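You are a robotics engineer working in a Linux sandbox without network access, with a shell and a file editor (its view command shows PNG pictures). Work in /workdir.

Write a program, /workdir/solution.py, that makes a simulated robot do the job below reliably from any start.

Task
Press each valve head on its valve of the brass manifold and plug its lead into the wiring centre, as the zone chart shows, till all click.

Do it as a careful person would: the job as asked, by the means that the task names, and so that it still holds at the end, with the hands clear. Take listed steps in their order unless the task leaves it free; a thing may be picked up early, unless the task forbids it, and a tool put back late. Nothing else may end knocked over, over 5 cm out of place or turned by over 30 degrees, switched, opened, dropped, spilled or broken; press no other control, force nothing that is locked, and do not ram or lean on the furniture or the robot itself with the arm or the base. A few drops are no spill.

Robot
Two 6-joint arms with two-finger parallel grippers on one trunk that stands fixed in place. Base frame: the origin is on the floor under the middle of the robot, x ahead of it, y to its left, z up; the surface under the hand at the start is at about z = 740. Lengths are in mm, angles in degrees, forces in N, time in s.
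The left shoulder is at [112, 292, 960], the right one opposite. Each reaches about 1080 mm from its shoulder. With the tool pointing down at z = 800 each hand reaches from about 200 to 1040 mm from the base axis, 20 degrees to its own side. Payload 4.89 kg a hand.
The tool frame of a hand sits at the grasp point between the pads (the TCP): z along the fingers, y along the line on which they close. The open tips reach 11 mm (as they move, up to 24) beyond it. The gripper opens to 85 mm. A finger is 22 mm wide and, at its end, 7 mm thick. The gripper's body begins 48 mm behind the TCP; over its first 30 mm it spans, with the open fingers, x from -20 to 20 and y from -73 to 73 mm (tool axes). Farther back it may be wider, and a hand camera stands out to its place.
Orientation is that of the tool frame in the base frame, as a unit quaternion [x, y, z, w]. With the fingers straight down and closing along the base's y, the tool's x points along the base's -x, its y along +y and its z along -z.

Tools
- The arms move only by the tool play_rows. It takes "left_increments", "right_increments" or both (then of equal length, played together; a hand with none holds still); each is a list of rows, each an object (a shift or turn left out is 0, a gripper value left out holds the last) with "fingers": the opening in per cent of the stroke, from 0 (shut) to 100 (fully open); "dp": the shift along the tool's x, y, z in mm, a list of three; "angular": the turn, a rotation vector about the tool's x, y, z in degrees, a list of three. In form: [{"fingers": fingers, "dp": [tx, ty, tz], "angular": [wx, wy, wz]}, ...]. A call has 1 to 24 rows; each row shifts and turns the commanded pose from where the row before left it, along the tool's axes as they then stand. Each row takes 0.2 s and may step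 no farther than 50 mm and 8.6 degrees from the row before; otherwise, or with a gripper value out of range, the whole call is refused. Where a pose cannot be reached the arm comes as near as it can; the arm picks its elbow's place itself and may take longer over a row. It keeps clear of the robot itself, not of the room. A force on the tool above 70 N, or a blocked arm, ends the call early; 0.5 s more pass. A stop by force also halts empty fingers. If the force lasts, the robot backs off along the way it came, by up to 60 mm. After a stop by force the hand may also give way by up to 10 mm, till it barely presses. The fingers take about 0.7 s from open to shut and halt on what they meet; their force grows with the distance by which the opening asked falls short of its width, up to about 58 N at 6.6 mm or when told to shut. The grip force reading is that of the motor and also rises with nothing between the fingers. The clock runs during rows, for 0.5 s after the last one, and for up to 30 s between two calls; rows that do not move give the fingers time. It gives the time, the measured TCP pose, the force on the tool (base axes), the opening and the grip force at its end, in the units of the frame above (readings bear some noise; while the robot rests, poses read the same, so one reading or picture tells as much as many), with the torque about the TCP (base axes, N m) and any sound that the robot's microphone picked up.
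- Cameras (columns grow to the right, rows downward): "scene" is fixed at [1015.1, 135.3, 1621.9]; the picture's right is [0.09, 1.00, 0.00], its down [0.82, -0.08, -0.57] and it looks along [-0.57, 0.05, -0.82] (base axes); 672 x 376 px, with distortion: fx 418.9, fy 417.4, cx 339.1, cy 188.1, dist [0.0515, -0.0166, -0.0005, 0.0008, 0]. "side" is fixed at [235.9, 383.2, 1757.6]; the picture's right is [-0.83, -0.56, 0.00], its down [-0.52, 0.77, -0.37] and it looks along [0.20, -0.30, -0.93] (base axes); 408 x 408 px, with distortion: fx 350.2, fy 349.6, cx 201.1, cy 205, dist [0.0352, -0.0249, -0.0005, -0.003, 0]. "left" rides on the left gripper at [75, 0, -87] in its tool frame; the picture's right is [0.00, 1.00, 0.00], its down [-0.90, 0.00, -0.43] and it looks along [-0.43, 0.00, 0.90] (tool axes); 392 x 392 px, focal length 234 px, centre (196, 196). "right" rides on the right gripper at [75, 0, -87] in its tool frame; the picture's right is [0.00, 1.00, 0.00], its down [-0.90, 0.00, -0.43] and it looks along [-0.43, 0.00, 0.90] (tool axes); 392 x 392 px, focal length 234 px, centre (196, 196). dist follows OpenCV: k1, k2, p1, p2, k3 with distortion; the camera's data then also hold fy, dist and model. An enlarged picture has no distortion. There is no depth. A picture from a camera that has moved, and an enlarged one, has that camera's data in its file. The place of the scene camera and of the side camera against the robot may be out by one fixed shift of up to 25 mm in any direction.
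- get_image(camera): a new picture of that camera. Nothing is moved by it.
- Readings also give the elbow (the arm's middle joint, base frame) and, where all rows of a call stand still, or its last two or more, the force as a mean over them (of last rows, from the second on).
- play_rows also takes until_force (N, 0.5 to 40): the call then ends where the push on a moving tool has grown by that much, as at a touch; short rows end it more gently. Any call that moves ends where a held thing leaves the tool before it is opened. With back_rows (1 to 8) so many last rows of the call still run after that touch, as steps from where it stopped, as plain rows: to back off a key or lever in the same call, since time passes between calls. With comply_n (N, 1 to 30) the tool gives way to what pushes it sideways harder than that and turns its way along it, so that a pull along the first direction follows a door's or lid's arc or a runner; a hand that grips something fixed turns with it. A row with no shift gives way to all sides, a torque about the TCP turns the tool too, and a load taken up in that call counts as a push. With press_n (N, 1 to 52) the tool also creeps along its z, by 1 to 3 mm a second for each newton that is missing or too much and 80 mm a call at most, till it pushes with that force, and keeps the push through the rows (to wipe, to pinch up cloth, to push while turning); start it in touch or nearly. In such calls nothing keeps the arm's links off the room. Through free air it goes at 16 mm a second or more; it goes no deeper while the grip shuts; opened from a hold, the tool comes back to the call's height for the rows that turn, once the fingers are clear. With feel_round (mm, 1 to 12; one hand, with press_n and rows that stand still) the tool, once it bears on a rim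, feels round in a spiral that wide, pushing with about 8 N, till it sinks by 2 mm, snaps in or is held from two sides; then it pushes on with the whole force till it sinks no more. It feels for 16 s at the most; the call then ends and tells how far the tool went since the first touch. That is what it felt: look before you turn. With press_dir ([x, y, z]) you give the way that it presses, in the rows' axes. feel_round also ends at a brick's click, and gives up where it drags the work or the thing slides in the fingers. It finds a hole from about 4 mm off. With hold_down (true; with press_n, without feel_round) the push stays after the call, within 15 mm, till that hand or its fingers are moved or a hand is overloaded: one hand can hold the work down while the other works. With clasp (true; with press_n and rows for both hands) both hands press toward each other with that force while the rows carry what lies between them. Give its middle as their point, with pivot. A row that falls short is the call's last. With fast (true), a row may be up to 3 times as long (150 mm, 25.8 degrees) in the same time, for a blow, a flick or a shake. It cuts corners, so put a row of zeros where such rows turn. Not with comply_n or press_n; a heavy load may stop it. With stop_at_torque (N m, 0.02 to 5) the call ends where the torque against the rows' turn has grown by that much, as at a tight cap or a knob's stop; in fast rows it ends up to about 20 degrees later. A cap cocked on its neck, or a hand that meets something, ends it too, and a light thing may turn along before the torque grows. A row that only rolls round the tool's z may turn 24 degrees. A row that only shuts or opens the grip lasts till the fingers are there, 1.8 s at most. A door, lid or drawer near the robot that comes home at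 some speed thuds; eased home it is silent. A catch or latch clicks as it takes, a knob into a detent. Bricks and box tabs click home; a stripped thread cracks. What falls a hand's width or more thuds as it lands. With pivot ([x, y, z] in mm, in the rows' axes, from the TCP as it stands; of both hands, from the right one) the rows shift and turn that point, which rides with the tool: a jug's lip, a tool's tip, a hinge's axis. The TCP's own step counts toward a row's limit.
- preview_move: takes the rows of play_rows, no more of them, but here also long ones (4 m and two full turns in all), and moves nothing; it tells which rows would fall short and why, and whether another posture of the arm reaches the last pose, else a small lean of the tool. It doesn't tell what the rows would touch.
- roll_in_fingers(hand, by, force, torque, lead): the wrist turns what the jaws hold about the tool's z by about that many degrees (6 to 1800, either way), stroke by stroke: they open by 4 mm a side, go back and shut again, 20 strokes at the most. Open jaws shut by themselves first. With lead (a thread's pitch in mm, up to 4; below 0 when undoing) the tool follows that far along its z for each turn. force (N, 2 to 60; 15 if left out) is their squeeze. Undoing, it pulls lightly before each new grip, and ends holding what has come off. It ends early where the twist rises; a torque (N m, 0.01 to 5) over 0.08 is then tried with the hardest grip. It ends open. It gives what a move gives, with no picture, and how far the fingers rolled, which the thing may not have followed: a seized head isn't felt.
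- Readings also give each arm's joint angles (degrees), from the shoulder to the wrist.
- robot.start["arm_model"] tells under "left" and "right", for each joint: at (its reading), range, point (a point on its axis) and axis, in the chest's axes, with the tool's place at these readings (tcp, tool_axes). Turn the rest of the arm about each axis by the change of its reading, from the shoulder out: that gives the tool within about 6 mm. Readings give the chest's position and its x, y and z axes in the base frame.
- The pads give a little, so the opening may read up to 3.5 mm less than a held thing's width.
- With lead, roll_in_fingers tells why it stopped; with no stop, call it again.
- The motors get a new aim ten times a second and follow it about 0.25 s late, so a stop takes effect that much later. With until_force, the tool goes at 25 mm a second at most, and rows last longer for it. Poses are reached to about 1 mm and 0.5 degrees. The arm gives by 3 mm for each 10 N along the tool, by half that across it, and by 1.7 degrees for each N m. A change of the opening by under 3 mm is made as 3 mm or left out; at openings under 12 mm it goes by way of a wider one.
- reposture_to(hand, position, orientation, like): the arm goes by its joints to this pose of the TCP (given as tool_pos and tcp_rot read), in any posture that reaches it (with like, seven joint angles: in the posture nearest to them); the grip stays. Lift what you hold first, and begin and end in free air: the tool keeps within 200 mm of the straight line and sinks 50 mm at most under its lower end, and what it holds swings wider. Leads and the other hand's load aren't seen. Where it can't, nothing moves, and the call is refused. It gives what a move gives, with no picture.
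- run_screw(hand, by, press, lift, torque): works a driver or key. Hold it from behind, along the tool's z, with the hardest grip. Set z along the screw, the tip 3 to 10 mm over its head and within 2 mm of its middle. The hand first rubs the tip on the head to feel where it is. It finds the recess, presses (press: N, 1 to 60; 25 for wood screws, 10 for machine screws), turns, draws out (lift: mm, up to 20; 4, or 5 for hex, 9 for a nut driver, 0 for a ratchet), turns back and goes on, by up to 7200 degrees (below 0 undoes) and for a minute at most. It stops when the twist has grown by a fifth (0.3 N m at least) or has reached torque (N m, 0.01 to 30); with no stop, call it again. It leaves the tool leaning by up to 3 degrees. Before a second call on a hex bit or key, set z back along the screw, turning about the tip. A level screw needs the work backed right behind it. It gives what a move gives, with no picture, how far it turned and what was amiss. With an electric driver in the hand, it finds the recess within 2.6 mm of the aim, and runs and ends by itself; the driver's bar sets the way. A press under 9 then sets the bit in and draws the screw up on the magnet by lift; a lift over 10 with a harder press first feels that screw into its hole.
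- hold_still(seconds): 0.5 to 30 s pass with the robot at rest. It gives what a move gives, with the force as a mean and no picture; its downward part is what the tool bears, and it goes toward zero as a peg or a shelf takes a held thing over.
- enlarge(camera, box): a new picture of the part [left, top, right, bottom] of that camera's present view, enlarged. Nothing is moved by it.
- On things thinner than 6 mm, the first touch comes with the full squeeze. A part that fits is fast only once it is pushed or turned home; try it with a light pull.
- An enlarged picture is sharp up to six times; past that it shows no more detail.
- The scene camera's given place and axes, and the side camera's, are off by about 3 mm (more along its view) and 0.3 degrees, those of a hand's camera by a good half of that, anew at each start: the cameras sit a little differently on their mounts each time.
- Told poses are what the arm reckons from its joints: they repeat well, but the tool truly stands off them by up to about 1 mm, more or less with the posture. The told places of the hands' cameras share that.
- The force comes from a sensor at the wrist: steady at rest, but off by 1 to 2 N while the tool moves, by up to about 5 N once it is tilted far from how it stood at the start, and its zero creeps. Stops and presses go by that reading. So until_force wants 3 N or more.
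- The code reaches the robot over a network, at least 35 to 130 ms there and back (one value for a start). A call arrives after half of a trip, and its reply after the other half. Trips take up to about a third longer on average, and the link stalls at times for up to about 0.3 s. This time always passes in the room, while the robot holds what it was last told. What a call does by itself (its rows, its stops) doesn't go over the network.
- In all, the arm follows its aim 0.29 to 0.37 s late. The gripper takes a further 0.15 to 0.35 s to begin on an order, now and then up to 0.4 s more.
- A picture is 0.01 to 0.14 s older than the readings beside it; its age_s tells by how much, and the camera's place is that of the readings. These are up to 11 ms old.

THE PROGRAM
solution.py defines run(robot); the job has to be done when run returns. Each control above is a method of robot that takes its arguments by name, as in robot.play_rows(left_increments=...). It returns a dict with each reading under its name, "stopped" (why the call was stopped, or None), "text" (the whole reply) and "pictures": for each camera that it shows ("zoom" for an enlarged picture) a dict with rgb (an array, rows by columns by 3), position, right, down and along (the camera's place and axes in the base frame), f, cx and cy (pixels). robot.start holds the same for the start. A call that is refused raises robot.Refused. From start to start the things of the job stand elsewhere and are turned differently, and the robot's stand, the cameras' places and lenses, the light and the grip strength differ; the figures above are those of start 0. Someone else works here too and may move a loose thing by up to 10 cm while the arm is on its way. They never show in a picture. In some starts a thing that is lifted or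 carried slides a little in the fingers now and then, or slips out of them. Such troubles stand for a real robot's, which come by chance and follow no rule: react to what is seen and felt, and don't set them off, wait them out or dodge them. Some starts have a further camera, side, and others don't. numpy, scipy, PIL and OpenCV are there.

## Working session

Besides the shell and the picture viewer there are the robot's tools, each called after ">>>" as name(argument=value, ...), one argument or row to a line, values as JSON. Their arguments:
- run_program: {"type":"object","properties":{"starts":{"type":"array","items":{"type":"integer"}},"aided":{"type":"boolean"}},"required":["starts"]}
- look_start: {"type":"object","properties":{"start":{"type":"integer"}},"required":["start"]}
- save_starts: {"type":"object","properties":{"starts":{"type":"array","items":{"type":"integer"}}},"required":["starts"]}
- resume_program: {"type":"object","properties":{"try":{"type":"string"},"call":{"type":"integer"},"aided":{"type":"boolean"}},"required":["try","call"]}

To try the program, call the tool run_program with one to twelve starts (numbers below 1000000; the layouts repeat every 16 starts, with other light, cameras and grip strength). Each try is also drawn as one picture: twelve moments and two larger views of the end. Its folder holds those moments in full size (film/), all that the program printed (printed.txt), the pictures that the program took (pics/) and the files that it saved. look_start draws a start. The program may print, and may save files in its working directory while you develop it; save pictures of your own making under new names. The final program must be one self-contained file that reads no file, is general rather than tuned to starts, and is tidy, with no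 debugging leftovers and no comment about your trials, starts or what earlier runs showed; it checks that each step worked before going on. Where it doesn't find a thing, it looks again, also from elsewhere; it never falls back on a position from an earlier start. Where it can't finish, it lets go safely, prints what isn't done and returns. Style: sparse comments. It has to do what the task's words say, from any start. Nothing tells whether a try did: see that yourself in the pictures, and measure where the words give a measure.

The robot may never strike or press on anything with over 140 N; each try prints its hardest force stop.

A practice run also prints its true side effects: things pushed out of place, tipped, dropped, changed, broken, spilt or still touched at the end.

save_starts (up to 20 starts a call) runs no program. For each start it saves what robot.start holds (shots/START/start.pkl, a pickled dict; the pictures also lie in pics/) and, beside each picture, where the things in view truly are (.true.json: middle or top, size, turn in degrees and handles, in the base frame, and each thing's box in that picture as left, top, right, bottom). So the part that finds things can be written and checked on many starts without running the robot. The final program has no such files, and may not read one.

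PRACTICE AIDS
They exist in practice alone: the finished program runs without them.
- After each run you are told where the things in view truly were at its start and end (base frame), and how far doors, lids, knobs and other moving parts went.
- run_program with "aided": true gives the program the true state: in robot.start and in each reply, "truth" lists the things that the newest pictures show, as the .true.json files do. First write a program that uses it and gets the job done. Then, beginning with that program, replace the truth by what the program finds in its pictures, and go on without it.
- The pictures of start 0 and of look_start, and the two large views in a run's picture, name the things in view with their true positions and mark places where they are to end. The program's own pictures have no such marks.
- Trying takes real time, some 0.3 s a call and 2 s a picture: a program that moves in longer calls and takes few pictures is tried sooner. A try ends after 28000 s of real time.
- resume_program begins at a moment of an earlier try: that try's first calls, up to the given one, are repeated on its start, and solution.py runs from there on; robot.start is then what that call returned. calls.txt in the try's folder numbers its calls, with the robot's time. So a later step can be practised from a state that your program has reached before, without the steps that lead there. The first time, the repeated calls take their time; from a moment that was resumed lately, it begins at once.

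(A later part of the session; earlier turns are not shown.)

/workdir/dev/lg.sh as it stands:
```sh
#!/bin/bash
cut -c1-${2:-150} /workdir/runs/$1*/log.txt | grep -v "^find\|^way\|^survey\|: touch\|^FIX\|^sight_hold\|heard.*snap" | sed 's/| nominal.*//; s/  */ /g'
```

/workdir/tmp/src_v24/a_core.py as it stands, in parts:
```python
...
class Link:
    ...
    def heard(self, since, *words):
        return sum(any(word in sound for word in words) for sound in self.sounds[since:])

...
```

```bash
cd /workdir; for d in runs/035_*; do echo $d snaps $(grep -c "heard.*snap" $d/log.txt) pops $(grep -c "heard.*pop" $d/log.txt) thuds $(grep -c "heard.*thud" $d/log.txt) other $(grep "heard" $d/log.txt | grep -vc "snap\|pop\|thud") exc $(grep -c EXC $d/log.txt); done; ls runs/035_start115; cat runs/035_start115/printed.txt; dev/lg.sh 035_start115 | head -60
```

```text
runs/035_start105 snaps 9 pops 1 thuds 0 other 0 exc 0
runs/035_start106 snaps 8 pops 0 thuds 1 other 0 exc 0
runs/035_start108 snaps 8 pops 0 thuds 0 other 0 exc 0
runs/035_start109 snaps 8 pops 0 thuds 0 other 0 exc 0
runs/035_start110 snaps 8 pops 0 thuds 1 other 0 exc 0
runs/035_start111 snaps 8 pops 0 thuds 0 other 0 exc 0
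runs/035_start112 snaps 9 pops 1 thuds 0 other 0 exc 0
runs/035_start113 snaps 8 pops 0 thuds 0 other 0 exc 0
runs/035_start114 snaps 8 pops 0 thuds 0 other 0 exc 0
runs/035_start115 snaps 9 pops 1 thuds 0 other 0 exc 0
runs/035_start116 snaps 8 pops 0 thuds 0 other 0 exc 0
runs/035_start117 snaps 8 pops 0 thuds 0 other 0 exc 0
calls.txt
film
film.png
log.txt
pics
printed.txt
solution.py
trace.txt
views.pkl
Trying again: the green head sprang back
Trying again: the fingers did not close cleanly on the red plug
Trying again: the yellow plug is no longer where it was
All heads and plugs have clicked home.
__init__ @85 v26 (array([674.4, 150.4, 740. ]), array([ 648. , -199.4, 740. ]), array([932.4, 136.1, 879. ]), np.float64(338.4500000000007), np.float
======== @98 v30 head blue
run @109 v33 [338.2 -72.6 770.8] left stand cost 124 open 61 tilt 30->60 goal [508.5 165.5 766. ]
run @135 v38 [507.8 164.7 785. ] left fit cost 2 open 61 tilt 0->0 goal [674.4 119.4 856. ]
press @164 v40 True off [0.8 0.5 0.3] F [-5.5 6.2 32.9] 
======== @183 v44 head yellow
run @193 v47 [392.8 50.4 769.7] right stand cost 111 open 61 tilt 40->50 goal [508.5 165.5 766. ]
run @222 v52 [509. 166. 785.] left fit cost 2 open 61 tilt 0->0 goal [674.4 57.4 856. ]
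press @248 v54 True off [ 1.2 -0.6 0.2] F [ 0. 1.3 21.4] 
======== @266 v58 head red
run @277 v61 [593.7 -63.3 766.3] left lay cost 254 open 61 tilt 0->0 goal [508.5 165.5 761.3]
run @303 v66 [503. 148.3 768.4] left stand cost 117 open 61 tilt 50->40 goal [508.5 165.5 766. ]
run @328 v71 [508.1 164.1 785. ] left fit cost 20 open 61 tilt 0->0 goal [674.4 181.4 856. ]
press @354 v73 True off [ 0.7 -0.1 0.4] F [ 0. 0.8 23.6] 
======== @372 v77 head green
run @383 v80 [ 500.1 -126.6 773.8] left lay cost 216 open 61 tilt 45->45 goal [ 468.5 -114.5 761.3]
run @412 v85 [ 466.8 -103.6 771.6] right stand cost 131 open 61 tilt 60->50 goal [ 468.5 -114.5 766. ]
run @439 v90 [ 449.6 -166.7 769.7] left stand cost 166 open 52 tilt 40->50 goal [ 478.5 -134.5 766. ]
run @464 v95 [ 477.7 -135.6 785. ] left fit cost 70 open 52 tilt 0->0 goal [674.3 243.4 856. ]
press @496 v97 True off [ 0.6 -0.4 -0.2] F [-11.2 1.8 46. ] 
 heard @497 pop [-2.9 -2. 5.2]
SETBACK @501 v97 the green head sprang back
inspect @507 v99 fitted 3 
======== @520 v103 head green
run @534 v109 [674.3 243.4 875. ] left fit cost 40 open 61 tilt 0->0 goal [674.3 243.4 856. ]
dangling @541 v110 [array([ 674.4, 243.3, 1010. ]), array([ 501.8, 387.6, 1380. ]), array([ 501.8, 387.6, 1260. ]), array([ 584.5, 243.2, 1010. ])
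press @565 v111 True off [ 0.8 -0.1 -0.1] F [-4.8 -1.2 27.3] 
======== @583 v115 plug red
run @594 v118 [577.1 63. 769.1] left lay cost 234 open 25 tilt 30->30 goal [478.5 55.5 748. ]
run @620 v123 [459.2 76. 778.1] left fit cost 59 open 25 tilt 20->20 goal [ 634.2 -124.4 784.4]
grip @625 v124 w 2.7 z 783.0 
SETBACK @629 v124 the fingers did not close cleanly on the red plug
======== @644 v128 plug red
run @658 v134 [440.2 79.5 766.7] left tow cost 136 open 18 tilt 0->0 goal [ 560.8 -166.9 785. ]
grip @663 v134 w 2.0 z 764.2 
======== @681 v138 plug red
run @694 v144 [ 544. -143.9 781.6] right fit cost 60 open 34 tilt 8->30 goal [ 634.2 -124.4 784.4]
press @721 v146 True off [2.5 0.1 0.8] F [-24.5 2.1 4.6] 
======== @739 v150 plug yellow
run @749 v153 [568.3 73.8 772.1] left lay cost 117 open 34 tilt 30->30 goal [478.5 35.5 748. ]
run @775 v158 [571.2 26.4 849.1] left lay cost 136 open 34 tilt 24->15 goal [528.5 15.5 748. ]
SETBACK @783 v159 the yellow plug is no longer where it was
======== @797 v163 plug yellow
run @812 v169 [575. 38.2 771. ] left fit cost 62 open 25 tilt 42->42 goal [ 634.1 -174.4 784.4]
retreat @817 v170 9 mm 
press @840 v171 True off [ 2.6 -0.5 -0.2] F [-24.8 3.9 -0.1] 
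======== @858 v175 plug blue
run @869 v178 [488.6 -73.8 772.2] left fit cost 15 open 34 tilt 20->20 goal [ 633.8 -274.4 784.4]
press @896 v180 True off [ 2.9 -0.6 0.2] F [-25.2 5.4 1.3] 
======== @914 v184 plug green
run @925 v187 [503. -7.2 782.2] left fit cost 117 open 34 tilt 14->30 goal [ 634. -224.4 784.4]
retreat @930 v188 48 mm 
press @952 v189 True off [ 2. -0.6 0.6] F [-21.3 3.1 1.2] 
inspect @973 v193 fitted 8 
calls 974 views 193
```

```bash
cd /workdir; cat src/b_vision.py
```

```text
# ---------------------------------------------------------------- pictures

def finger_reach(opening):
    return 24.5 - 13.0 * (min(opening, STROKE) / STROKE) ** 2.8


def gripper_parts(opening):
    """Corners of the convex parts of the gripper that its own camera sees, in the tool frame."""
    tip, half = finger_reach(opening), opening / 2
    parts = [box_corners((-20, -45, -85), (20, 45, -47))]
    for side in (-1, 1):
        parts.append(box_corners((-12, side * (half - 0.5), tip - 42), (12, side * (half + 14), tip + 1)))
        parts.append(np.vstack([box_corners((-20, side * half, tip - 60), (20, side * (half + 35), tip - 36)),
                                box_corners((-20, side * 5, -85), (20, side * 75, -70))]))
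    return parts


class View:
    """A hand camera's picture, with how well each pixel suits each colour."""

    def __init__(self, picture, arm):
        self.picture, self.arm = picture, arm
        self.rgb = np.asarray(picture['rgb'], np.float32) / 255
        self.f, self.centre = picture['f'], np.array([picture['cx'], picture['cy']]) - 0.5
        self.tool, self.opening = arm.pose, arm.width
        self.adjust(arm.camera_fix)
        self.clear = 1 - self.outline([self.tool[0] + part @ self.tool[1].T for part in gripper_parts(self.opening)])
        self._shades = None

    def adjust(self, fix):
        axes = np.column_stack([self.picture[name] for name in ('right', 'down', 'along')])
        self.place = self.picture['position'] + axes @ fix[:3]
        self.axes = axes @ Rotation.from_rotvec(fix[3:], degrees=True).as_matrix()

    def project(self, points):
        local = (points - self.place) @ self.axes
        return self.centre + self.f * local[..., :2] / np.maximum(local[..., 2:], 5)

    def rays(self, pixels):
        flat = (np.asarray(pixels, float) - self.centre) / self.f
        return np.concatenate([flat, np.ones_like(flat[..., :1])], axis=-1) @ self.axes.T

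    def on_level(self, pixels, z):
        rays = self.rays(pixels)
        return self.place + rays * (z - self.place[2]) / np.minimum(rays[..., 2:], -1e-3)

    def sample(self, image, points, outside=0.0):
        pixels = self.project(points).astype(np.float32)
        return cv2.remap(image, pixels, None, cv2.INTER_LINEAR, borderValue=(outside,) * 3)

    def outline(self, parts):
        """The pixels that convex parts, each given by its corners, cover."""
        mask = np.zeros(self.rgb.shape[:2], np.uint8)
        for corners in parts:
            pixels = np.clip(self.project(corners), -2000, 2000)
            cv2.fillConvexPoly(mask, cv2.convexHull(np.round(pixels * 8).astype(np.int32)), 1, shift=3)
        return mask.astype(np.float32)

    @property
    def shades(self):
        if self._shades is None:
            clipped = ramp(self.rgb.min(axis=2, keepdims=True), 0.8, 0.95)
            gain = (1 - clipped) / self.arm.white.astype(np.float32) + clipped
            rgb = cv2.GaussianBlur(self.rgb * gain, (0, 0), 0.6)
            hue, saturation, value = cv2.split(cv2.cvtColor(rgb, cv2.COLOR_RGB2HSV))
            lit = ramp(value, 0.07, 0.14)

            def tint(middle, width, least):
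                return ramp(abs(wrap(hue - middle)), width * 1.4, width) * ramp(saturation, least, least + 0.12) * lit

            # Gloss makes yellow nearly as pale as the wood, but leaves it much stronger in green over blue.
            amber = rgb[..., 1] - rgb[..., 2]
            wood = max(np.median(np.append(amber[(abs(hue - 35) < 5) & (saturation > 0.15)], 0)), 0.07)
            glossy = tint(56, 14, 0.2) * ramp(amber / wood, 2.0, 2.6)
            self._shades = {'green': tint(135, 35, 0.22), 'red': tint(352, 18, 0.32), 'blue': tint(222, 22, 0.27),
                            'yellow': np.maximum(tint(50, 11, 0.48), glossy), 'wood': tint(35, 12, 0.1), 'value': value,
                            'white': ramp(saturation, 0.24, 0.14) * ramp(value, 0.16, 0.28)}
        return self._shades


def level_grid(middle, half_x, half_y, step, z):
    xs, ys = np.meshgrid(np.arange(-half_x, half_x, step), np.arange(-half_y, half_y, step), indexing='ij')
    return np.stack([middle[0] + xs, middle[1] + ys, np.full(xs.shape, z)], axis=-1)


def white_point(views):
    """The colour cast of a camera: roughly from the gripper's dark grey, then from the white things that it shows."""
    pixels = np.vstack([cv2.blur(view.rgb, (5, 5)).reshape(-1, 3) for view in views]) + 1e-3
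    clear = np.concatenate([view.clear.ravel() for view in views]) > 0
    tints, least, most = pixels / pixels.mean(axis=1, keepdims=True), pixels.min(axis=1), pixels.max(axis=1)
    white = np.median(tints[~clear & (most < np.median(most[~clear]))], axis=0)
    white, tints = (3 * white + 1) / 4, tints[clear & (most < 0.97) & (least > 0.4)]
    for width in (0.07, 0.05, 0.04):
        near = np.abs(tints - white).max(axis=1) < width
        if near.sum() > 1000:
            white = np.median(tints[near], axis=0)
    return white


def calibrate(views, middle):
    """The shift and turn of a hand camera on its mount that makes the bench's grain agree between its views."""
    grid = level_grid(middle, 150, 170, 1.0, TABLE)
    maps, valid = [], []
    for view in views:
        grey = view.sample(view.rgb.mean(axis=2), grid)
        detail = cv2.GaussianBlur(grey, (0, 0), 1.2) - cv2.GaussianBlur(grey, (0, 0), 5)
        spread = np.sqrt(cv2.GaussianBlur(detail ** 2, (0, 0), 10)) + 0.003
        maps.append(np.clip(128 + 40 * detail / spread, 0, 255).astype(np.uint8))
        bare = view.clear * (sum(view.shades[colour] for colour in COLOURS) < 0.3)
        valid.append(cv2.erode((view.sample(bare, grid) > 0.99).astype(np.uint8), np.ones((25, 25), np.uint8)))
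    pairs = []
    for i, j in itertools.combinations(range(len(views)), 2):
        corners = cv2.goodFeaturesToTrack(maps[i], 120, 0.05, 10, mask=valid[i] & valid[j], blockSize=9)
        if corners is None:
            continue
        moved, found, error = cv2.calcOpticalFlowPyrLK(maps[i], maps[j], corners, None, winSize=(23, 23), maxLevel=1)
        good = (found[:, 0] > 0) & (error[:, 0] < 20) & (np.linalg.norm(moved - corners, axis=2)[:, 0] < 10)
        spots = [grid[0, 0] + np.column_stack([c[good, 0, ::-1], np.zeros(good.sum())]) for c in (corners, moved)]
        pairs.append((views[i], views[i].project(spots[0]), views[j], views[j].project(spots[1])))
    if sum(len(pair[1]) for pair in pairs) < 25:
        return np.zeros(6)

    def misfit(fix):
        for view in views:
            view.adjust(fix)
        gaps = [(a.on_level(pa, TABLE) - b.on_level(pb, TABLE))[:, :2].ravel() for a, pa, b, pb in pairs]
        gaps = np.concatenate(gaps)
        return np.concatenate([np.arcsinh(gaps / 0.3) * 0.5, fix / np.array([2, 2, 3, 0.12, 0.12, 0.12])])

    fix = least_squares(misfit, np.zeros(6), loss='soft_l1').x
    misfit(fix)
    return fix


# ---------------------------------------------------------------- shapes

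def patches(label, points, normals, area, weight=1.0):
    points = np.reshape(points, (-1, 3))
    return [(label, points, np.broadcast_to(normals, points.shape), np.full(len(points), area * weight))]


def spread(low, high, step):
    count = max(1, int(round(abs(high - low) / step)))
    return low + (np.arange(count) + 0.5) * (high - low) / count, abs(high - low) / count


def lathe(label, start, end, step, weight=1.0):
    """Patches of the surface swept by the line from start to end, each a (radius, z), about the z axis."""
    (r0, z0), (r1, z1) = start, end
    length = np.hypot(r1 - r0, z1 - z0)
    found = []
    for share in spread(0, 1, step / length)[0]:
        radius = r0 + share * (r1 - r0)
        angles, arc = spread(0, 2 * np.pi, min(step / radius, 1.0))
        out = np.column_stack([np.cos(angles), np.sin(angles), 0 * angles])
        found += patches(label, out * radius + Z * (z0 + share * (z1 - z0)), (out * (z1 - z0) + Z * (r0 - r1)) / length,
                         arc * radius * spread(0, length, step)[1], weight)
    return found


def block(label, low, high, step, weight=1.0):
    found = []
    for axis, side in itertools.product(range(3), (-1, 1)):
        spans = [spread(a, b, step) for a, b in zip(low, high)]
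        spans[axis] = np.array([high[axis] if side > 0 else low[axis]]), 1.0
        points = np.array(list(itertools.product(*(span[0] for span in spans))))
        found += patches(label, points, side * np.eye(3)[axis], np.prod([span[1] for span in spans]), weight)
    return found


def band(label, half_x, half_y, width, z, step, weight=1.0, middle=0.0):
    """A flat frame about a rectangle."""
    points = level_grid((middle + step / 2, step / 2), half_x + width, half_y + width, step, z).reshape(-1, 3)
    outside = (abs(points[:, 0] - middle) > half_x) | (abs(points[:, 1]) > half_y)
    return patches(label, points[outside], Z, step ** 2, weight)


def moved(parts, offset):
    return [(label, points + offset, normals, areas) for label, points, normals, areas in parts]


class Shape:
    """A convex thing as patches of surface; a label says what colour a patch has, 'own' being the thing's."""

    def __init__(self, step, *parts):
        self.step, self.groups = step, {}
        found = sum(parts, [])
        for label in dict.fromkeys(part[0] for part in found):
            self.groups[label] = [np.concatenate([part[k] for part in found if part[0] == label]).astype(np.float32)
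                                  for k in (1, 2, 3)]


def head_shape(step):
    low, high, radius = -HEAD_LENGTH / 2, HEAD_LENGTH / 2, HEAD_RADIUS
    seam = high - CAP_LENGTH
    return Shape(step, lathe('white', (0, low), (radius, low), step, 0.3),
                 lathe('white', (radius, low), (radius, seam), step, 0.5),
                 lathe('own', (radius, seam), (radius, high - 6), step),
                 lathe('own', (radius, high - 6), (radius - 4, high), step),
                 lathe('own', (radius - 4, high), (0, high), step))


def plug_shape(step):
    half, end = PLUG_WIDTH / 2 - 0.3, PLUG_LENGTH / 2 - 0.3
    return Shape(step, block('own', (-half, -half, -end), (half, half, end), step),
                 lathe('own', (2.2, -end - 23), (2.2, -end - 11), step, 0.7),
                 lathe('white', (3, -end - 10), (4.5, -end - 3), step, 0.5),
                 lathe('white', (2.5, end + 3), (2.5, end + PIN_LENGTH), step, 0.3))


SHAPES = {'head': (head_shape(6.0), head_shape(2.5)), 'plug': (plug_shape(4.0), plug_shape(1.6))}


class Fit:
    def climb(self, p, R, shifts, spins, stride, finest):
        """Improves a pose along the given directions and about the given axes; strides are in mm."""
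        moves = np.array([[*s, 0, 0, 0] for s in shifts] + [[0, 0, 0, *s] for s in spins], float)
        mixes = [m for m in itertools.product((0, 1, -1), repeat=len(moves)) if np.count_nonzero(m) <= 2]
        moves = np.array(mixes) @ moves
        for _ in range(80):
            places = p + stride * moves[:, :3]
            turns = Rotation.from_rotvec(stride * moves[:, 3:]).as_matrix() @ R
            scores = self.rate(places, turns)
            best = int(np.argmax(scores))
            p, R = places[best], turns[best]
            if best == 0:
                stride /= 2
                if stride < finest:
                    break
        return p, R, scores[best]


class Evidence(Fit):
    """Rates poses of a shape by the area, in mm2, over which some views agree with it rather than disagree."""

    def __init__(self, views, shape, colour=None, near=None, claimed=()):
        """claimed lists (colour, corners) of other things: that colour counts for nothing where they are."""
        self.shape, self.views, self.near, self.maps, self.known = shape, views, near, [], []
        for view in views:
            shades = view.shades
            known = view.clear
            if colour:
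                others = np.minimum(1, sum(shades[c] for c in COLOURS if c != colour))
                fringe = cv2.dilate(others, np.ones((2 * round(view.f / 234) + 1,) * 2))
                known = known * np.maximum(1 - fringe, shades[colour])
            distance = np.linalg.norm(view.place - near) if near is not None else view.place[2] - TABLE
            maps = {}
            for label in shape.groups:
                name = label.removeprefix('not ').replace('own', str(colour))
                agrees = 1 - 2 * shades[name] if label.startswith('not ') else 2 * shades[name] - 1
                agrees = np.minimum(agrees, 1 - view.outline([corners for c, corners in claimed if c == name]))
                maps[label] = cv2.GaussianBlur((agrees * known).astype(np.float32), (0, 0),
                                               max(0.4 * shape.step * view.f / distance, 0.5))
            self.maps.append(maps)
            self.known.append(dict.fromkeys(maps, known.astype(np.float32)))

    def tally(self, places, turns, images, labels=None):
        """For a batch of poses, the sum of the images over the shape's visible area, and that area."""
        score, most = np.zeros(len(places)), np.zeros(len(places))
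        for view, maps in zip(self.views, images):
            eyes = np.einsum('nij,ni->nj', turns, view.place - places).astype(np.float32)
            to_camera = (turns.transpose(0, 2, 1) @ view.axes).astype(np.float32)
            origins = ((places - view.place) @ view.axes).astype(np.float32)
            for label in labels or maps:
                points, normals, areas = self.shape.groups[label]
                local = points @ to_camera + origins[:, None]
                depth = np.maximum(local[..., 2:], 5)
                pixels = (view.centre + view.f * local[..., :2] / depth).astype(np.float32)
                scale = depth.mean(axis=1) if self.near is None else (self.near - view.place) @ view.axes[:, 2]
                seen = np.maximum(eyes @ normals.T - np.sum(points * normals, axis=1), 0) * areas
                seen *= scale ** 2 / depth[..., 0] ** 3
                score += np.sum(seen * cv2.remap(maps[label], pixels, None, cv2.INTER_LINEAR), axis=1)
                most += seen.sum(axis=1)
        return score / len(self.views), most / len(self.views)

    def rate(self, places, turns):
        return np.concatenate([self.tally(places[k:k + 1500], turns[k:k + 1500], self.maps)[0]
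                               for k in range(0, len(places), 1500)])

    def match(self, p, R, labels=None):
        """From -1 to 1, how well the part of the shape that is in sight agrees."""
        score, most = self.tally(p[None], R[None], self.maps, labels)
        in_sight = self.tally(p[None], R[None], self.known, labels)[0]
        return float(score[0] / max(in_sight[0], 0.5 * most[0] / len(self.views), 1e-6))


def rim(radius, z, *slopes):
    """A round edge, as points, tangents and the normals of its two faces; a slope is a normal's (outward, z)."""
    out = np.array([heading(angle) for angle in spread(0, 360, 110 / radius)[0]])
    return out * radius + Z * z, np.cross(Z, out), *(out * outward + Z * up for outward, up in slopes)


def ridge(start, end, *normals):
    points = start + np.outer(spread(0, 1, 1.5 / np.linalg.norm(end - start))[0], end - start)
    return points, *(np.broadcast_to(vector, points.shape) for vector in (unit(end - start), *normals))


def plug_edges():
    half, axes = np.array([PLUG_WIDTH, PLUG_WIDTH, PLUG_LENGTH]) / 2 - 0.4, np.eye(3)
    edges, end = [], PLUG_LENGTH / 2
    for k, first, second in itertools.product(range(3), (-1, 1), (-1, 1)):
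        a, b = first * axes[k - 1], second * axes[k - 2]
        edges.append(ridge((a + b - 0.85 * axes[k]) * half, (a + b + 0.85 * axes[k]) * half, a, b))
    for side in (-Y, Y):
        edges.append(ridge(4.4 * side - Z * end, 3 * side - Z * (end + 10), -Z, X))
        edges.append(ridge(2.5 * side + Z * end, 2.5 * side + Z * (end + PIN_LENGTH - 1), Z, Z))
    return edges + [rim(4.4, -end, (1, -1), (1, -1)), rim(3, -end - 10, (1, -1), (1, 0))]


EDGES = {'plug': plug_edges(),
         'head': [rim(HEAD_RADIUS - 0.3, -HEAD_LENGTH / 2, (1, 0), (0, -1)), rim(CAP_RADIUS, HEAD_LENGTH / 2, (1, 0.3), (0, 1)),
                  rim(HEAD_RADIUS, HEAD_LENGTH / 2 - CAP_LENGTH, (1, 0), (1, 0.15))]}


class Edges(Fit):
    """Rates poses of a thing, from 0 to 1, by the contrast that a picture shows along its edges."""

    def __init__(self, view, kind, blur):
        self.view, self.edges = view, [np.concatenate(part).astype(np.float32) for part in zip(*EDGES[kind])]
        rgb = cv2.GaussianBlur(view.rgb, (0, 0), blur) + 0.02
        total = rgb.sum(axis=2, keepdims=True)
        features = np.dstack([9 * rgb / total, np.log(total)])
        du, dv = (cv2.Sobel(features, -1, *order, scale=blur / 8) for order in ((1, 0), (0, 1)))
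        self.map = np.dstack([(du * du).sum(axis=2), 2 * (du * dv).sum(axis=2), (dv * dv).sum(axis=2), view.clear])

    def rate(self, places, turns):
        view, (points, tangents, *normals) = self.view, self.edges
        eyes = np.einsum('nij,ni->nj', turns, view.place - places)
        facing = np.max([eyes @ n.T - np.sum(points * n, axis=1) for n in normals], axis=0) > 0
        spots = places[:, None] + points @ turns.transpose(0, 2, 1)
        pixels = view.project(spots)
        dv, du = np.moveaxis((view.project(spots + tangents @ turns.transpose(0, 2, 1)) - pixels) * [1, -1], -1, 0)
        uu, uv, vv, clear = np.moveaxis(cv2.remap(self.map, pixels.astype(np.float32), None, cv2.INTER_LINEAR), -1, 0)
        length = np.hypot(du, dv) + 1e-6
        contrast = np.sqrt(np.maximum(uu * du * du + uv * du * dv + vv * dv * dv, 0)) / length
        weights = length * facing * clear
        return np.sum(weights * contrast / (contrast + 0.1), axis=1) / (weights.sum(axis=1) + 20)
```

```bash
cd /workdir; cat src/c_fixtures.py
```

```text
# ---------------------------------------------------------------- manifold, wiring centre and chart

VALVES = np.outer((1.5 - np.arange(4)) * VALVE_PITCH, Y) + Z * (VALVE_TOP - TABLE)
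SOCKETS = np.outer((1.5 - np.arange(4)) * SOCKET_PITCH, Y) + Z * (SOCKET_HEIGHT - TABLE)
BOX_DEPTH, BOX_HALF = 75.0, 120.0
CHART_HALF = np.array([150.0, 210.0])
CHART_TILT, CHART_MIDDLE = turn(Y, -60), TABLE + 139


def valve_shape(step, offsets=(np.zeros(3),)):
    disc = lathe('white', (VALVE_RADIUS - 2, 0), (0, 0), step) + lathe('white', (VALVE_RADIUS, -2), (VALVE_RADIUS - 2, 0), step)
    rim = lathe('not white', (VALVE_RADIUS + 10, -8), (VALVE_RADIUS + 3, -8), step, 0.7)
    return Shape(step, *(moved(disc + rim, offset) for offset in offsets))


def box_shape(step):
    top = BOX_TOP - TABLE
    return Shape(step, block('white', (0, -BOX_HALF, BOARD_TOP - TABLE), (BOX_DEPTH, BOX_HALF, top), step),
                 band('not white', BOX_DEPTH / 2 + 14, BOX_HALF + 6, 20, top / 2, step, 1.0, BOX_DEPTH / 2))


def chart_shape(step):
    face = level_grid((step / 2, step / 2), *CHART_HALF, step, 0.0)
    return Shape(step, patches('white', face, Z, step ** 2), band('not white', *CHART_HALF, 2 * step, 0.0, step, 2.0))


def chart_corners(p, R):
    return p + box_corners((*-CHART_HALF, 0), (*CHART_HALF, 0)) @ R.T


def find_fixed(name, views, make, steps, middle, tilt=np.eye(3), claimed=()):
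    """Searches the bench about middle for a large thing that roughly faces the robot; gives its place and axes."""
    evidence = Evidence(views, make(steps[0]), claimed=claimed)
    places = level_grid(middle, 280, 480, steps[0] * 1.2, middle[2]).reshape(-1, 3)
    best = []
    for yaw in range(-24, 25, 8):
        R = turn(Z, yaw) @ tilt
        scores = evidence.rate(places, np.broadcast_to(R, (len(places), 3, 3)))
        best.append(evidence.climb(places[np.argmax(scores)], R, [X, Y], [Z / 100], steps[0] / 2, 1))
    p, R, _ = max(best, key=lambda fit: fit[2])
    evidence = Evidence(views, make(steps[1]), claimed=claimed)
    p, R, _ = evidence.climb(p, R, [X, Y], [Z / 100], 2, 0.2)
    if evidence.match(p, R) < 0.35:
        raise Setback(f'the {name} is not to be seen')
    return p, R


def flatten(view, corner, across, down, size, scale):
    """A flat patch of the scene, seen square on: its brightness, and where that can be trusted."""
    columns, rows = np.meshgrid(*(np.arange(0.5, extent * scale) / scale for extent in size))
    points = corner + columns[..., None] * across + rows[..., None] * down
    return view.sample(view.shades['value'], points), points


def ink(value, reach):
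    """How much darker than the paper about it each pixel is, from 0 to 1."""
    paper = cv2.morphologyEx(cv2.GaussianBlur(value, (0, 0), 1), cv2.MORPH_CLOSE, np.ones((reach, reach), np.uint8))
    return np.clip(1 - value / np.maximum(paper, 0.05), 0, 1)


def marks(dark, least_height):
    """The boxes (left, top, right, bottom) of the letters in a strip, from left to right."""
    mask = (dark > 0.5 * np.percentile(dark, 99)).astype(np.uint8)
    boxes = [(x, y, x + w, y + h) for x, y, w, h, _ in cv2.connectedComponentsWithStats(mask)[2][1:]
             if h >= least_height and x > 0 and x + w < mask.shape[1]]
    return np.array(sorted(boxes)).reshape(-1, 4)


def cut_out(dark, boxes):
    (left, top), (right, bottom) = boxes[:, :2].min(axis=0), boxes[:, 2:].max(axis=0)
    return dark[top:bottom, left:right]


def likeness(word, sign):
    """How well a word, at its best size and place, agrees with the part of a sign that is in sight."""
    dark, in_sight = sign
    rows, columns, best = *dark.shape, 0.0
    for height in rows * np.geomspace(0.2, 0.8, 40):
        width = height * word.shape[1] / word.shape[0]
        if width < columns:
            scaled = cv2.resize(word, (round(width), round(height)), interpolation=cv2.INTER_AREA)
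            sheet = np.pad(scaled, [((outer - inner) // 2 + 14,) * 2 for outer, inner in zip(dark.shape, scaled.shape)])
            blurred = (cv2.GaussianBlur(image, (0, 0), 1.5) for image in (sheet, dark))
            scores = cv2.matchTemplate(*blurred, cv2.TM_CCOEFF_NORMED, mask=in_sight)
            best = max(best, np.where(abs(scores) < 1, scores, 0).max())
    return best


def pair_up(table):
    """For each word, the index of the sign that reads the same, from a table of their likenesses."""
    orders = sorted(itertools.permutations(range(4)), key=lambda order: -table[range(4), order].sum())
    best, next_best = (table[range(4), order].sum() for order in orders[:2])
    if best < 2.4 or best - next_best < 0.2:
        raise Setback('the writing is not clear')
    return list(orders[0])


def read_chart(view, p, R):
    """The room word and the zone digit that the chart gives for each colour."""
    value, points = flatten(view, p + R @ [*CHART_HALF, 0], -R[:, 1], -R[:, 0], 2 * CHART_HALF[::-1], 2)
    dark, rows = ink(value, 25), {}
    for colour in COLOURS:
        dot = cv2.blur(view.sample(view.shades[colour], points)[:, :200], (41, 41))
        if dot.max() < 0.6:
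            raise Setback('the chart is not to be seen')
        row = int(np.nonzero(dot > 0.8 * dot.max())[0].mean())
        strip = dark[max(row - 42, 0):row + 42]
        letters = marks(strip, 18)
        if len(letters) < 3:
            raise Setback('the chart is not to be seen')
        words = np.split(letters, np.nonzero(letters[1:, 0] - letters[:-1, 2] > 24)[0] + 1)
        room = min(words, key=lambda word: abs(word[0, 0] + word[-1, 2] - strip.shape[1]))
        rows[colour] = cut_out(strip, room), cut_out(strip, letters[-1:])
    return rows


def read_sign(view, middle, R, size):
    """The ink on a sign that faces the robot, and where its paper is in sight."""
    value, points = flatten(view, middle + R @ [0, size[0] / 2, size[1] / 2], -R[:, 1], -Z, size, 4)
    white = view.sample(view.shades['white'] * view.clear, points) > 0.5
    paper = (white & (value > 0.6 * np.percentile(value, 95))).astype(np.uint8)
    paper = cv2.erode(cv2.morphologyEx(paper, cv2.MORPH_CLOSE, np.ones((21, 21), np.uint8)), np.ones((5, 5), np.uint8))
    lead = (view.sample(sum(view.shades[colour] for colour in COLOURS), points) > 0.5) & (value > 0.3)
    in_sight = paper * (1 - cv2.dilate(lead.astype(np.uint8), np.ones((7, 7), np.uint8)))
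    return ink(value, 25) * in_sight, in_sight


def sight_socket(view, socket, R, slack):
    """The middle of the round hole near socket, or None."""
    value, points = flatten(view, socket + R @ [0, slack + 8, slack + 8], -R[:, 1], -Z, (2 * slack + 16,) * 2, 5)
    dark = ink(value, 51)
    hole = (np.hypot(*np.mgrid[-27:28, -27:28]) < 17).astype(np.float32)
    _, likeness, _, (column, row) = cv2.minMaxLoc(cv2.matchTemplate(dark, hole, cv2.TM_CCOEFF_NORMED))
    patch = np.s_[row:row + 55, column:column + 55]
    if likeness < 0.65 or dark[patch].max() < 0.3:
        return None
    weights = ramp(dark[patch] / dark[patch].max(), 0.3, 0.6)
    middle = np.tensordot(weights, points[patch], 2) / weights.sum()
    return view.on_level(view.project(middle), SOCKET_HEIGHT)


def fit_row(spots, layout):
    """The place and axes of a fixture from the sighted spots, by index, of a row on it."""
    if len(spots) < 3:
        raise Setback('too little of a row is to be seen')
    seen, known = np.array(list(spots.values())), layout[list(spots)]
    R = turn(Z, bearing(((seen - seen.mean(axis=0)) * (known - known.mean(axis=0))[:, 1:2]).sum(axis=0)) - 90)
    p = at_height((seen - known @ R.T).mean(axis=0), TABLE)
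    if np.abs(seen - p - known @ R.T).max() > 2.5:
        raise Setback('the row does not fit')
    return p, R


def find_edge(view, near):
    """The x at which the bench's front edge runs."""
    grid = level_grid((near[0], view.place[1]), 130, 200, 2.0, TABLE)
    wooden = view.sample(view.shades['wood'], grid).mean(axis=1)
    steps = np.cumsum(0.4 - wooden)
    return grid[np.argmax(steps), 0, 0]


def persist(step):
    """Repeats a step from other viewpoints till it works."""
    for offset in VIEWPOINTS:
        try:
            return step(*offset)
        except Setback as setback:
            reason = setback
    raise reason


class Bench:
    """The fixed things on the bench, and the valve and the socket that belong to each colour."""

    def __init__(self, link):
        self.link, self.readings = link, np.zeros((2, 4, 4))
        self.manifold, self.box, self.chart, self.edge = persist(self.find_fixtures)
        self.tune(link.left, self.manifold[0])
        self.manifold = persist(self.measure_manifold)
        self.tune(link.right, self.box[0])
        self.box = persist(self.measure_box)
        self.valves, self.sockets = persist(self.read_assignment)
        self.lay_out()

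    def find_fixtures(self, back, aside, up):
        views = self.link.scan([np.array([500.0, y, TABLE]) for y in (300, 80, -80, -300)], 2 * back, 480 + up, aside)
        ahead = self.link.scan([np.array([400.0, y, TABLE]) for y in (100, -100)], back, 430 + up, aside, lean=45)
        for arm in self.link.arms:
            arm.white = white_point([view for view in views + ahead if view.arm is arm])
        chart = find_fixed('chart', ahead, chart_shape, (24, 10), (850, 0, CHART_MIDDLE), CHART_TILT)
        claimed, middle = [('white', chart_corners(*chart))], (650, 0, TABLE)
        manifold = find_fixed('manifold', views, lambda step: valve_shape(step, VALVES), (8, 3), middle, claimed=claimed)
        box = find_fixed('wiring centre', views, box_shape, (16, 5), middle, claimed=claimed)
        front = np.array([manifold[0][0] - 330, 0, TABLE])
        return manifold, box, chart, find_edge(self.link.scan([front + Y * 150], -40, 400 + up, aside, lean=-20)[0], front)

    def tune(self, arm, fixture):
        self.link.use(arm)
        middle = fixture - X * 170
        views = [arm.peer(middle, back, up, yaw=yaw)
                 for back, up, yaw in ((100, 270, 85), (190, 330, 0), (60, 200, 0), (-20, 290, 0), (100, 270, -85))]
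        arm.camera_fix = calibrate(views, middle)

    def measure_manifold(self, back, aside, up):
        arm, (p, R), spots = self.link.use(self.link.left), self.manifold, {}
        for pair in ((0, 1), (2, 3)):
            middle = p + R @ VALVES[list(pair)].mean(axis=0)
            view = arm.peer(middle, 20 + back / 2, 200 + up, aside / 2, span=150)
            evidence = Evidence([view], valve_shape(1.5), near=middle)
            for k in pair:
                spot = evidence.climb(p + R @ VALVES[k], R, [X, Y], [], 2, 0.1)[0]
                if evidence.match(spot, R) > 0.55:
                    spots[k] = spot
        return fit_row(spots, VALVES)

    def measure_box(self, back, aside, up):
        arm, (p, R), spots = self.link.use(self.link.right), self.box, {}
        for pair in ((0, 1), (2, 3)):
            view = arm.peer(p + R @ SOCKETS[list(pair)].mean(axis=0), 170 + back, 170 + up, aside, lean=15, span=130)
            sighted = {k: sight_socket(view, p + R @ SOCKETS[k], R, 8) for k in pair}
            spots.update({k: spot for k, spot in sighted.items() if spot is not None})
        return fit_row(spots, SOCKETS)

    def read_assignment(self, back, aside, up):
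        arm, (p, R), digits = self.link.use(self.link.right), self.box, []
        sockets = p + SOCKETS @ R.T
        for pair in (sockets[:2], sockets[2:]):
            view = arm.peer(pair.mean(axis=0) + Z * 20, 190 + back, 130 + up, aside, lean=25, span=130)
            digits += [read_sign(view, socket + Z * 21, R, (32, 26)) for socket in pair]

        arm, (p, R), labels = self.link.use(self.link.left), self.manifold, []
        valves = p + VALVES @ R.T
        for pair in (valves[:2], valves[2:]):
            view = arm.peer(pair.mean(axis=0) - Z * 35, 200 + back, 130 + up, aside, lean=25, span=150)
            labels += [read_sign(view, valve + R @ [-16, 0, -35], R, (62, 28)) for valve in pair]

        p, R = self.chart
        view = arm.peer(p, 430 + back, 290 + up, aside, yaw=bearing(-R[:, 2]), lean=50, span=480)
        p, R, _ = Evidence([view], chart_shape(6), near=p).climb(p, R, [X, Y], [Z / 100], 4, 0.3)
        for table, words, signs in zip(self.readings, zip(*read_chart(view, p, R).values()), (labels, digits)):
            table += [[likeness(word, sign) for sign in signs] for word in words]
        return [dict(zip(COLOURS, places[pair_up(table)])) for places, table in zip((valves, sockets), self.readings)]

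    def lay_out(self):
        """Works out what the fixed things hide in pictures, what room they take and what room they leave."""
        def part(pose, low, high):
            return pose[0] + box_corners(low, high) @ pose[1].T

        top = BOARD_TOP - TABLE
        bar = part(self.manifold, (-19, -152, top), (19, 152, 84))
        valves = part(self.manifold, (-20, -113, top), (20, 113, VALVE_TOP - TABLE))
        case = part(self.box, (0, -BOX_HALF, top), (BOX_DEPTH, BOX_HALF, BOX_TOP - TABLE))
        self.claims = [('yellow', bar), ('white', bar), ('white', valves), ('white', case)]
        self.claims += [(colour, chart_corners(*self.chart)) for colour in (*COLOURS, 'white')]
        manifold = [bar, valves, part(self.manifold, (-66, -171, 0), (66, 171, top + 1)),
                    part(self.manifold, (-38, -122, 0), (0, 122, top + 8)), part(self.manifold, (0, -105, 0), (66, 105, 60))]
        self.obstacles = [obstacle(points, self.manifold[1][:, 0]) for points in manifold]
        self.obstacles += [obstacle(points, self.box[1][:, 0]) for points in (case, part(self.box, (-2, -151, 0), (77, 151, top + 1)))]
        for low in np.linspace(-CHART_HALF[0], CHART_HALF[0], 6)[:-1]:
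            face = part(self.chart, (low - 25, -CHART_HALF[1] - 5, -60), (low + 60, CHART_HALF[1] + 5, 8))
            self.obstacles.append(obstacle(face, self.chart[1][:, 2]))
        self.obstacles.append(obstacle(box_corners((-100, -520, 0), (min(190, self.edge), 520, TABLE + 57))))
        self.middle = np.array([self.edge + 190, (self.manifold[0][1] + self.box[0][1]) / 2, TABLE])
        spots = level_grid(self.middle, 140, 400, 10.0, TABLE).reshape(-1, 3)
        self.spots = spots[spots[:, 0] < min(self.manifold[0][0], self.box[0][0]) - 70]

    def span(self, colour):
        return np.linalg.norm(self.sockets[colour] - self.valves[colour])

    def holds(self, thing):
        return bool(np.linalg.norm(thing.p - self.home(thing.kind, thing.colour)[0]) < 12)

    def home(self, kind, colour):
        """The pose of a fitted plug, or of a fitted head; a lead with far to go leaves it more toward the sockets."""
        if kind == 'plug':
            inward = self.box[1][:, 0]
            return self.sockets[colour] - inward * PLUG_LENGTH / 2, frame(inward, Z)
        sideways = 0.7 * ramp(self.span(colour), 250, 420) * unit(self.box[0] - self.manifold[0])
        return at_height(self.valves[colour], VALVE_SEAT + HEAD_LENGTH / 2), frame(Z, sideways - self.manifold[1][:, 0])
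```

```bash
cd /workdir; for d in runs/035_*; do grep -h "^find.*head" $d/log.txt | python3 -c "
import sys,re
for l in sys.stdin:
    m=re.search(r'cov (.*?)(\(|$)',l)
    if m:
        c=[float(x) for x in m.group(1).split()]
        if max(c)>0.03: print('$d'[-3:],l[5:30],re.search(r'tilt \d+',l).group(0),c)
"; done; dev/lg.sh 035_start114 | head -48; grep "^survey" runs/035_start114/log.txt | head -3 | cut -c1-400
```

```text
109 @108 v33 yellow head [509 tilt 90 [0.001, 0.057, 0.0]
112 @374 v85 green head [389. tilt 90 [0.035, 0.059, 0.079]
113 @299 v66 yellow head [572 tilt 0 [0.001, 0.0, 0.085]
114 @108 v33 yellow head [385 tilt 90 [0.064, 0.067, 0.073]
114 @136 v38 yellow head [517 tilt 16 [0.106, 0.095, 0.118]
114 @303 v66 blue head [559.4 tilt 90 [0.01, 0.054, 0.016]
114 @389 v80 green head [571. tilt 90 [0.18, 0.144, 0.115]
114 @415 v85 green head [545. tilt 100 [0.078, 0.087, 0.084]
114 @455 v96 green head [549. tilt 88 [0.078, 0.086, 0.087]
114 @497 v107 green head [545 tilt 101 [0.037, 0.063, 0.091]
117 @351 v75 green head [420. tilt 90 [0.081, 0.033, 0.007]
__init__ @85 v26 (array([675.1, 200.8, 740. ]), array([ 650.9, -149.7, 740. ]), array([912.4, 14.6, 879. ]), np.float64(340.7000000000007), np.float
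======== @98 v30 head yellow
run @109 v33 [381.6 34.1 769.7] left stand cost 215 open 61 tilt 40->50 goal [520.7 215.5 766. ]
run @137 v38 [512.2 214.3 790.3] right fit cost 19 open 61 tilt 16->0 goal [675.3 107.8 856. ]
press @163 v40 True off [ 0.2 -0.6 -0.3] F [-4. -6.3 21.5] 
======== @181 v44 head red
run @191 v47 [ 601.5 -150.1 766.3] left lay cost 221 open 70 tilt 0->0 goal [470.7 55.5 761.3]
run @219 v52 [467.5 71.9 769.7] right stand cost 101 open 61 tilt 40->50 goal [470.7 55.5 766. ]
run @246 v57 [469.3 54.3 785. ] left fit cost 2 open 61 tilt 0->0 goal [675. 231.8 856. ]
press @274 v59 True off [-0.2 -0.1 0.3] F [-7.6 2.3 29.9] 
======== @293 v63 head blue
run @304 v66 [549.2 -2.9 769.7] left stand cost 106 open 61 tilt 40->50 goal [550.7 -14.5 766. ]
run @331 v71 [552.7 -13.7 785. ] right fit cost 17 open 61 tilt 0->0 goal [675.2 169.8 856. ]
press @362 v73 True off [ 0.3 -0.8 0.5] F [-8.2 -6.3 35.6] 
======== @380 v77 head green
run @390 v80 [571.1 138. 766.3] left lay cost 310 open 70 tilt 0->0 goal [530.7 315.5 761.3]
run @416 v85 [540.8 277.4 772.7] left stand cost 199 open 61 tilt 50->50 goal [530.7 315.5 766. ]
 stop @423 row 2 (left hand): the held thing left the tool [ 0.7 0.8 -1.4]
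SETBACK @429 v86 the green head is held back
======== @442 v90 head green
run @456 v96 [544.7 281.5 775.8] left stand cost 238 open 61 tilt 38->50 goal [470.7 335.5 766. ]
SETBACK @470 v97 the green head is held back
======== @484 v101 head green
run @498 v107 [543.8 282. 774.6] left lay cost 322 open 61 tilt 11->0 goal [510.7 355.5 761.3]
SETBACK @507 v108 the fingers did not close cleanly on the green head
======== @521 v112 head green
run @535 v118 [541.7 280.6 774.1] left stand cost 233 open 52 tilt 31->70 goal [500.7 355.5 766. ]
run @565 v126 [501.2 354.9 785. ] left fit cost 3 open 61 tilt 0->0 goal [674.9 293.8 856. ]
press @590 v128 True off [-0.2 -2. 0. ] F [-3.8 -3.2 21.9] 
======== @609 v132 plug red
run @620 v135 [556.7 0.5 772.1] left fit cost 15 open 34 tilt 30->30 goal [636.8 -74.8 784.4]
press @644 v137 True off [-1.4 -0.3 -0. ] F [-23. 3.4 2.7] 
======== @662 v141 plug yellow
run @673 v144 [554.2 173.4 779. ] left fit cost 124 open 34 tilt 22->30 goal [ 636.9 -124.8 784.4]
grip @678 v145 w 1.9 z 779.4 
SETBACK @682 v145 the fingers did not close cleanly on the yellow plug
======== @695 v149 plug yellow
run @709 v155 [548.4 163.5 777.2] left fit cost 154 open 34 tilt 21->30 goal [ 636.9 -124.8 784.4]
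grip @714 v156 w 3.0 z 777.5 
SETBACK @718 v156 the fingers did not close cleanly on the yellow plug
======== @731 v160 plug yellow
run @745 v166 [510.6 227.5 782.1] left tow cost 150 open 18 tilt 0->0 goal [435.5 -56.4 785. ]
grip @750 v166 w 2.2 z 777.8 
======== @768 v170 plug yellow
run @781 v176 [432.9 -26.7 766.7] right lay cost 107 open 46 tilt 50->0 goal [480.7 -74.5 748. ]
run @814 v184 [464.4 -62.9 772.1] left fit cost 84 open 34 tilt 30->30 goal [ 636.9 -124.8 784.4]
press @838 v186 True off [-0.9 -0.2 0.3] F [-19.8 5.1 2.9] 
======== @856 v190 plug blue
survey @98 v30 gh [463  36 761] t90; rh [ 602 -149  761] t90; bh [561   8 761] t90; yh [386  50 761] t90 c0.02; gp [459 136 748] t90; rp [553 -74 751] t81; bp [467 -57 748] t90; yp [584 122 750] t83 (4.2s)
survey @181 v44 gh [572 137 761] t90 c0.02; rh [ 602 -150  761] t90; bh [559  10 761] t90; gp [435 220 748] t90; rp [553 -74 752] t83; bp [467 -58 748] t90; yp [603 116 748] t90 m0.58 c0.02 (3.6s)
survey @293 v63 gh [572 137 761] t90; bh [560   9 761] t90; gp [435 220 748] t90; rp [562 -94 748] t90; bp [464 -16 748] t90; yp [601 116 752] t81 m0.51 c0.07 (3.1s)
```

```bash
cd /workdir; grep -v "^way\|: touch\|^FIX\|^sight_hold\|heard.*snap" runs/035_start108/log.txt | cut -c1-170 | sed 's/  */ /g' | head -42
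```

```text
__init__ @85 v26 (array([624.5, 100.7, 740. ]), array([ 599.5, -250.2, 740. ]), array([856.5, 22.3, 879. ]), np.float64(290.4500000000006), np.float64(0.02), np.float64
survey @98 v30 gh [330 21 761] t90; rh [ 523 -122 761] t90; bh [354 -72 761] t90; yh [501 31 761] t90; gp [413 45 748] t90 m0.52; rp [ 477 -154 748] t90; bp [ 400 -1
======== @98 v30 head green
find @109 v33 green head [330.5 21.2 761.3] tilt 90 ax 123 ex -147 m 0.90 cov 0.000 0.000 0.000 
run @110 v33 [321.8 34.7 769.7] left stand cost 118 open 61 tilt 40->50 goal [420.5 165.2 766. ]
find @134 v38 green head [421. 163.7 766. ] tilt 0 ax 0 ex -177 m 0.92 cov 0.000 0.000 0.000 
run @135 v38 [421. 163.7 785. ] left fit cost 2 open 61 tilt 0->0 goal [624.5 193.7 856. ]
SETBACK @143 v39 the green head is no longer where it was
survey @157 v43 gh [421 163 766] t0; rh [ 523 -122 761] t90; bh [354 -72 761] t90; yh [501 30 761] t90; gp [414 46 748] t90 m0.59; rp [ 477 -154 748] t90; bp [ 401 -1
======== @157 v43 head blue
find @168 v46 blue head [354.8 -71.4 761.3] tilt 90 ax -135 ex -45 m 0.89 cov 0.000 0.000 0.000 
run @169 v46 [345.8 -80.4 771.6] left stand cost 133 open 61 tilt 20->70 goal [430.5 265.2 766. ]
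find @194 v51 blue head [430.6 265.2 766. ] tilt 0 ax 0 ex -41 m 0.93 cov 0.000 0.000 0.000 
run @195 v51 [430.6 265.2 785. ] left fit cost 2 open 61 tilt 0->0 goal [624.5 69.7 856. ]
press @220 v53 True off [0.4 0.1 0.1] F [-1.7 3.5 20.5] 
survey @238 v57 gh [421 163 766] t0; rh [ 523 -121 761] t90; yh [501 30 761] t90; gp [415 46 748] t90; rp [ 477 -154 748] t90; bp [ 420 -122 748] t90; yp [499 105 74
======== @238 v57 head yellow
find @248 v60 yellow head [501.1 31.8 761.3] tilt 90 ax -177 ex -87 m 0.86 cov 0.027 0.000 0.000 
run @249 v60 [485.1 30.9 769.7] left stand cost 127 open 52 tilt 40->50 goal [480.5 -24.8 766. ]
find @273 v65 yellow head [480.5 -24.4 766. ] tilt 0 ax 0 ex -133 m 0.92 cov 0.000 0.000 0.000 
run @274 v65 [480.5 -24.4 785. ] left fit cost 2 open 61 tilt 0->0 goal [624.6 7.7 856. ]
press @300 v67 True off [ 0.6 -0.1 0.2] F [-1. 4.9 23.4] 
survey @319 v71 gh [421 163 766] t0; rh [ 523 -122 761] t90; gp [414 46 748] t90; rp [ 477 -154 748] t90; bp [ 421 -121 748] t90; yp [482 93 748] t90 (3.0s)
======== @319 v71 head red
find @329 v74 red head [ 522.2 -120.9 761.3] tilt 90 ax 35 ex 125 m 0.89 cov 0.000 0.000 0.000 
run @330 v74 [ 519.1 -123.1 771.6] left lay cost 196 open 61 tilt 20->20 goal [480.5 -54.8 761.3]
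find @356 v79 red head [485.5 -55. 761.3] tilt 90 ax 88 ex 178 m 0.88 cov 0.000 0.000 0.000 
run @357 v79 [486. -39. 769.7] left stand cost 99 open 61 tilt 40->50 goal [480.5 -44.8 766. ]
find @381 v84 red head [480.6 -44.7 766. ] tilt 0 ax 0 ex 174 m 0.92 cov 0.000 0.000 0.000 
run @382 v84 [480.6 -44.7 785. ] left fit cost 2 open 61 tilt 0->0 goal [624.5 131.7 856. ]
SETBACK @390 v85 the red head is no longer where it was
survey @404 v89 gh [420 163 766] t0; rh [480 -46 766] t0; gp [415 46 748] t90 m0.55; rp [ 476 -154 748] t90; bp [ 415 -132 748] t90 c0.10; yp [482 93 748] t90 (3.1s)
======== @404 v89 head red
find @418 v95 red head [480.6 -44.5 766. ] tilt 0 ax 0 ex 172 m 0.70 cov 0.000 0.000 0.000 
run @419 v95 [480.6 -44.5 785. ] left fit cost 37 open 61 tilt 0->0 goal [624.5 131.7 856. ]
SETBACK @426 v96 the red head is no longer where it was
survey @439 v100 gh [421 163 766] t0; rh [480 -46 766] t0; gp [415 46 748] t90 m0.59; rp [ 476 -154 748] t90; bp [ 415 -132 748] t90 m0.59 c0.09; yp [483 93 748] t90 
======== @439 v100 head red
find @451 v106 red head [480.5 -45.5 766. ] tilt 0 ax 0 ex 175 m 0.91 cov 0.000 0.000 0.000 
run @452 v106 [480.5 -45.5 785. ] right fit cost 72 open 61 tilt 0->0 goal [624.5 131.7 856. ]
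press @478 v108 True off [ 0.3 -0.6 0.6] F [-5.1 -6.6 21.4] 
survey @496 v112 gh [421 163 766] t0; gp [415 46 748] t90; rp [ 502 -139 748] t90; bp [ 415 -133 748] t90; yp [482 93 748] t90 (2.6s)
```

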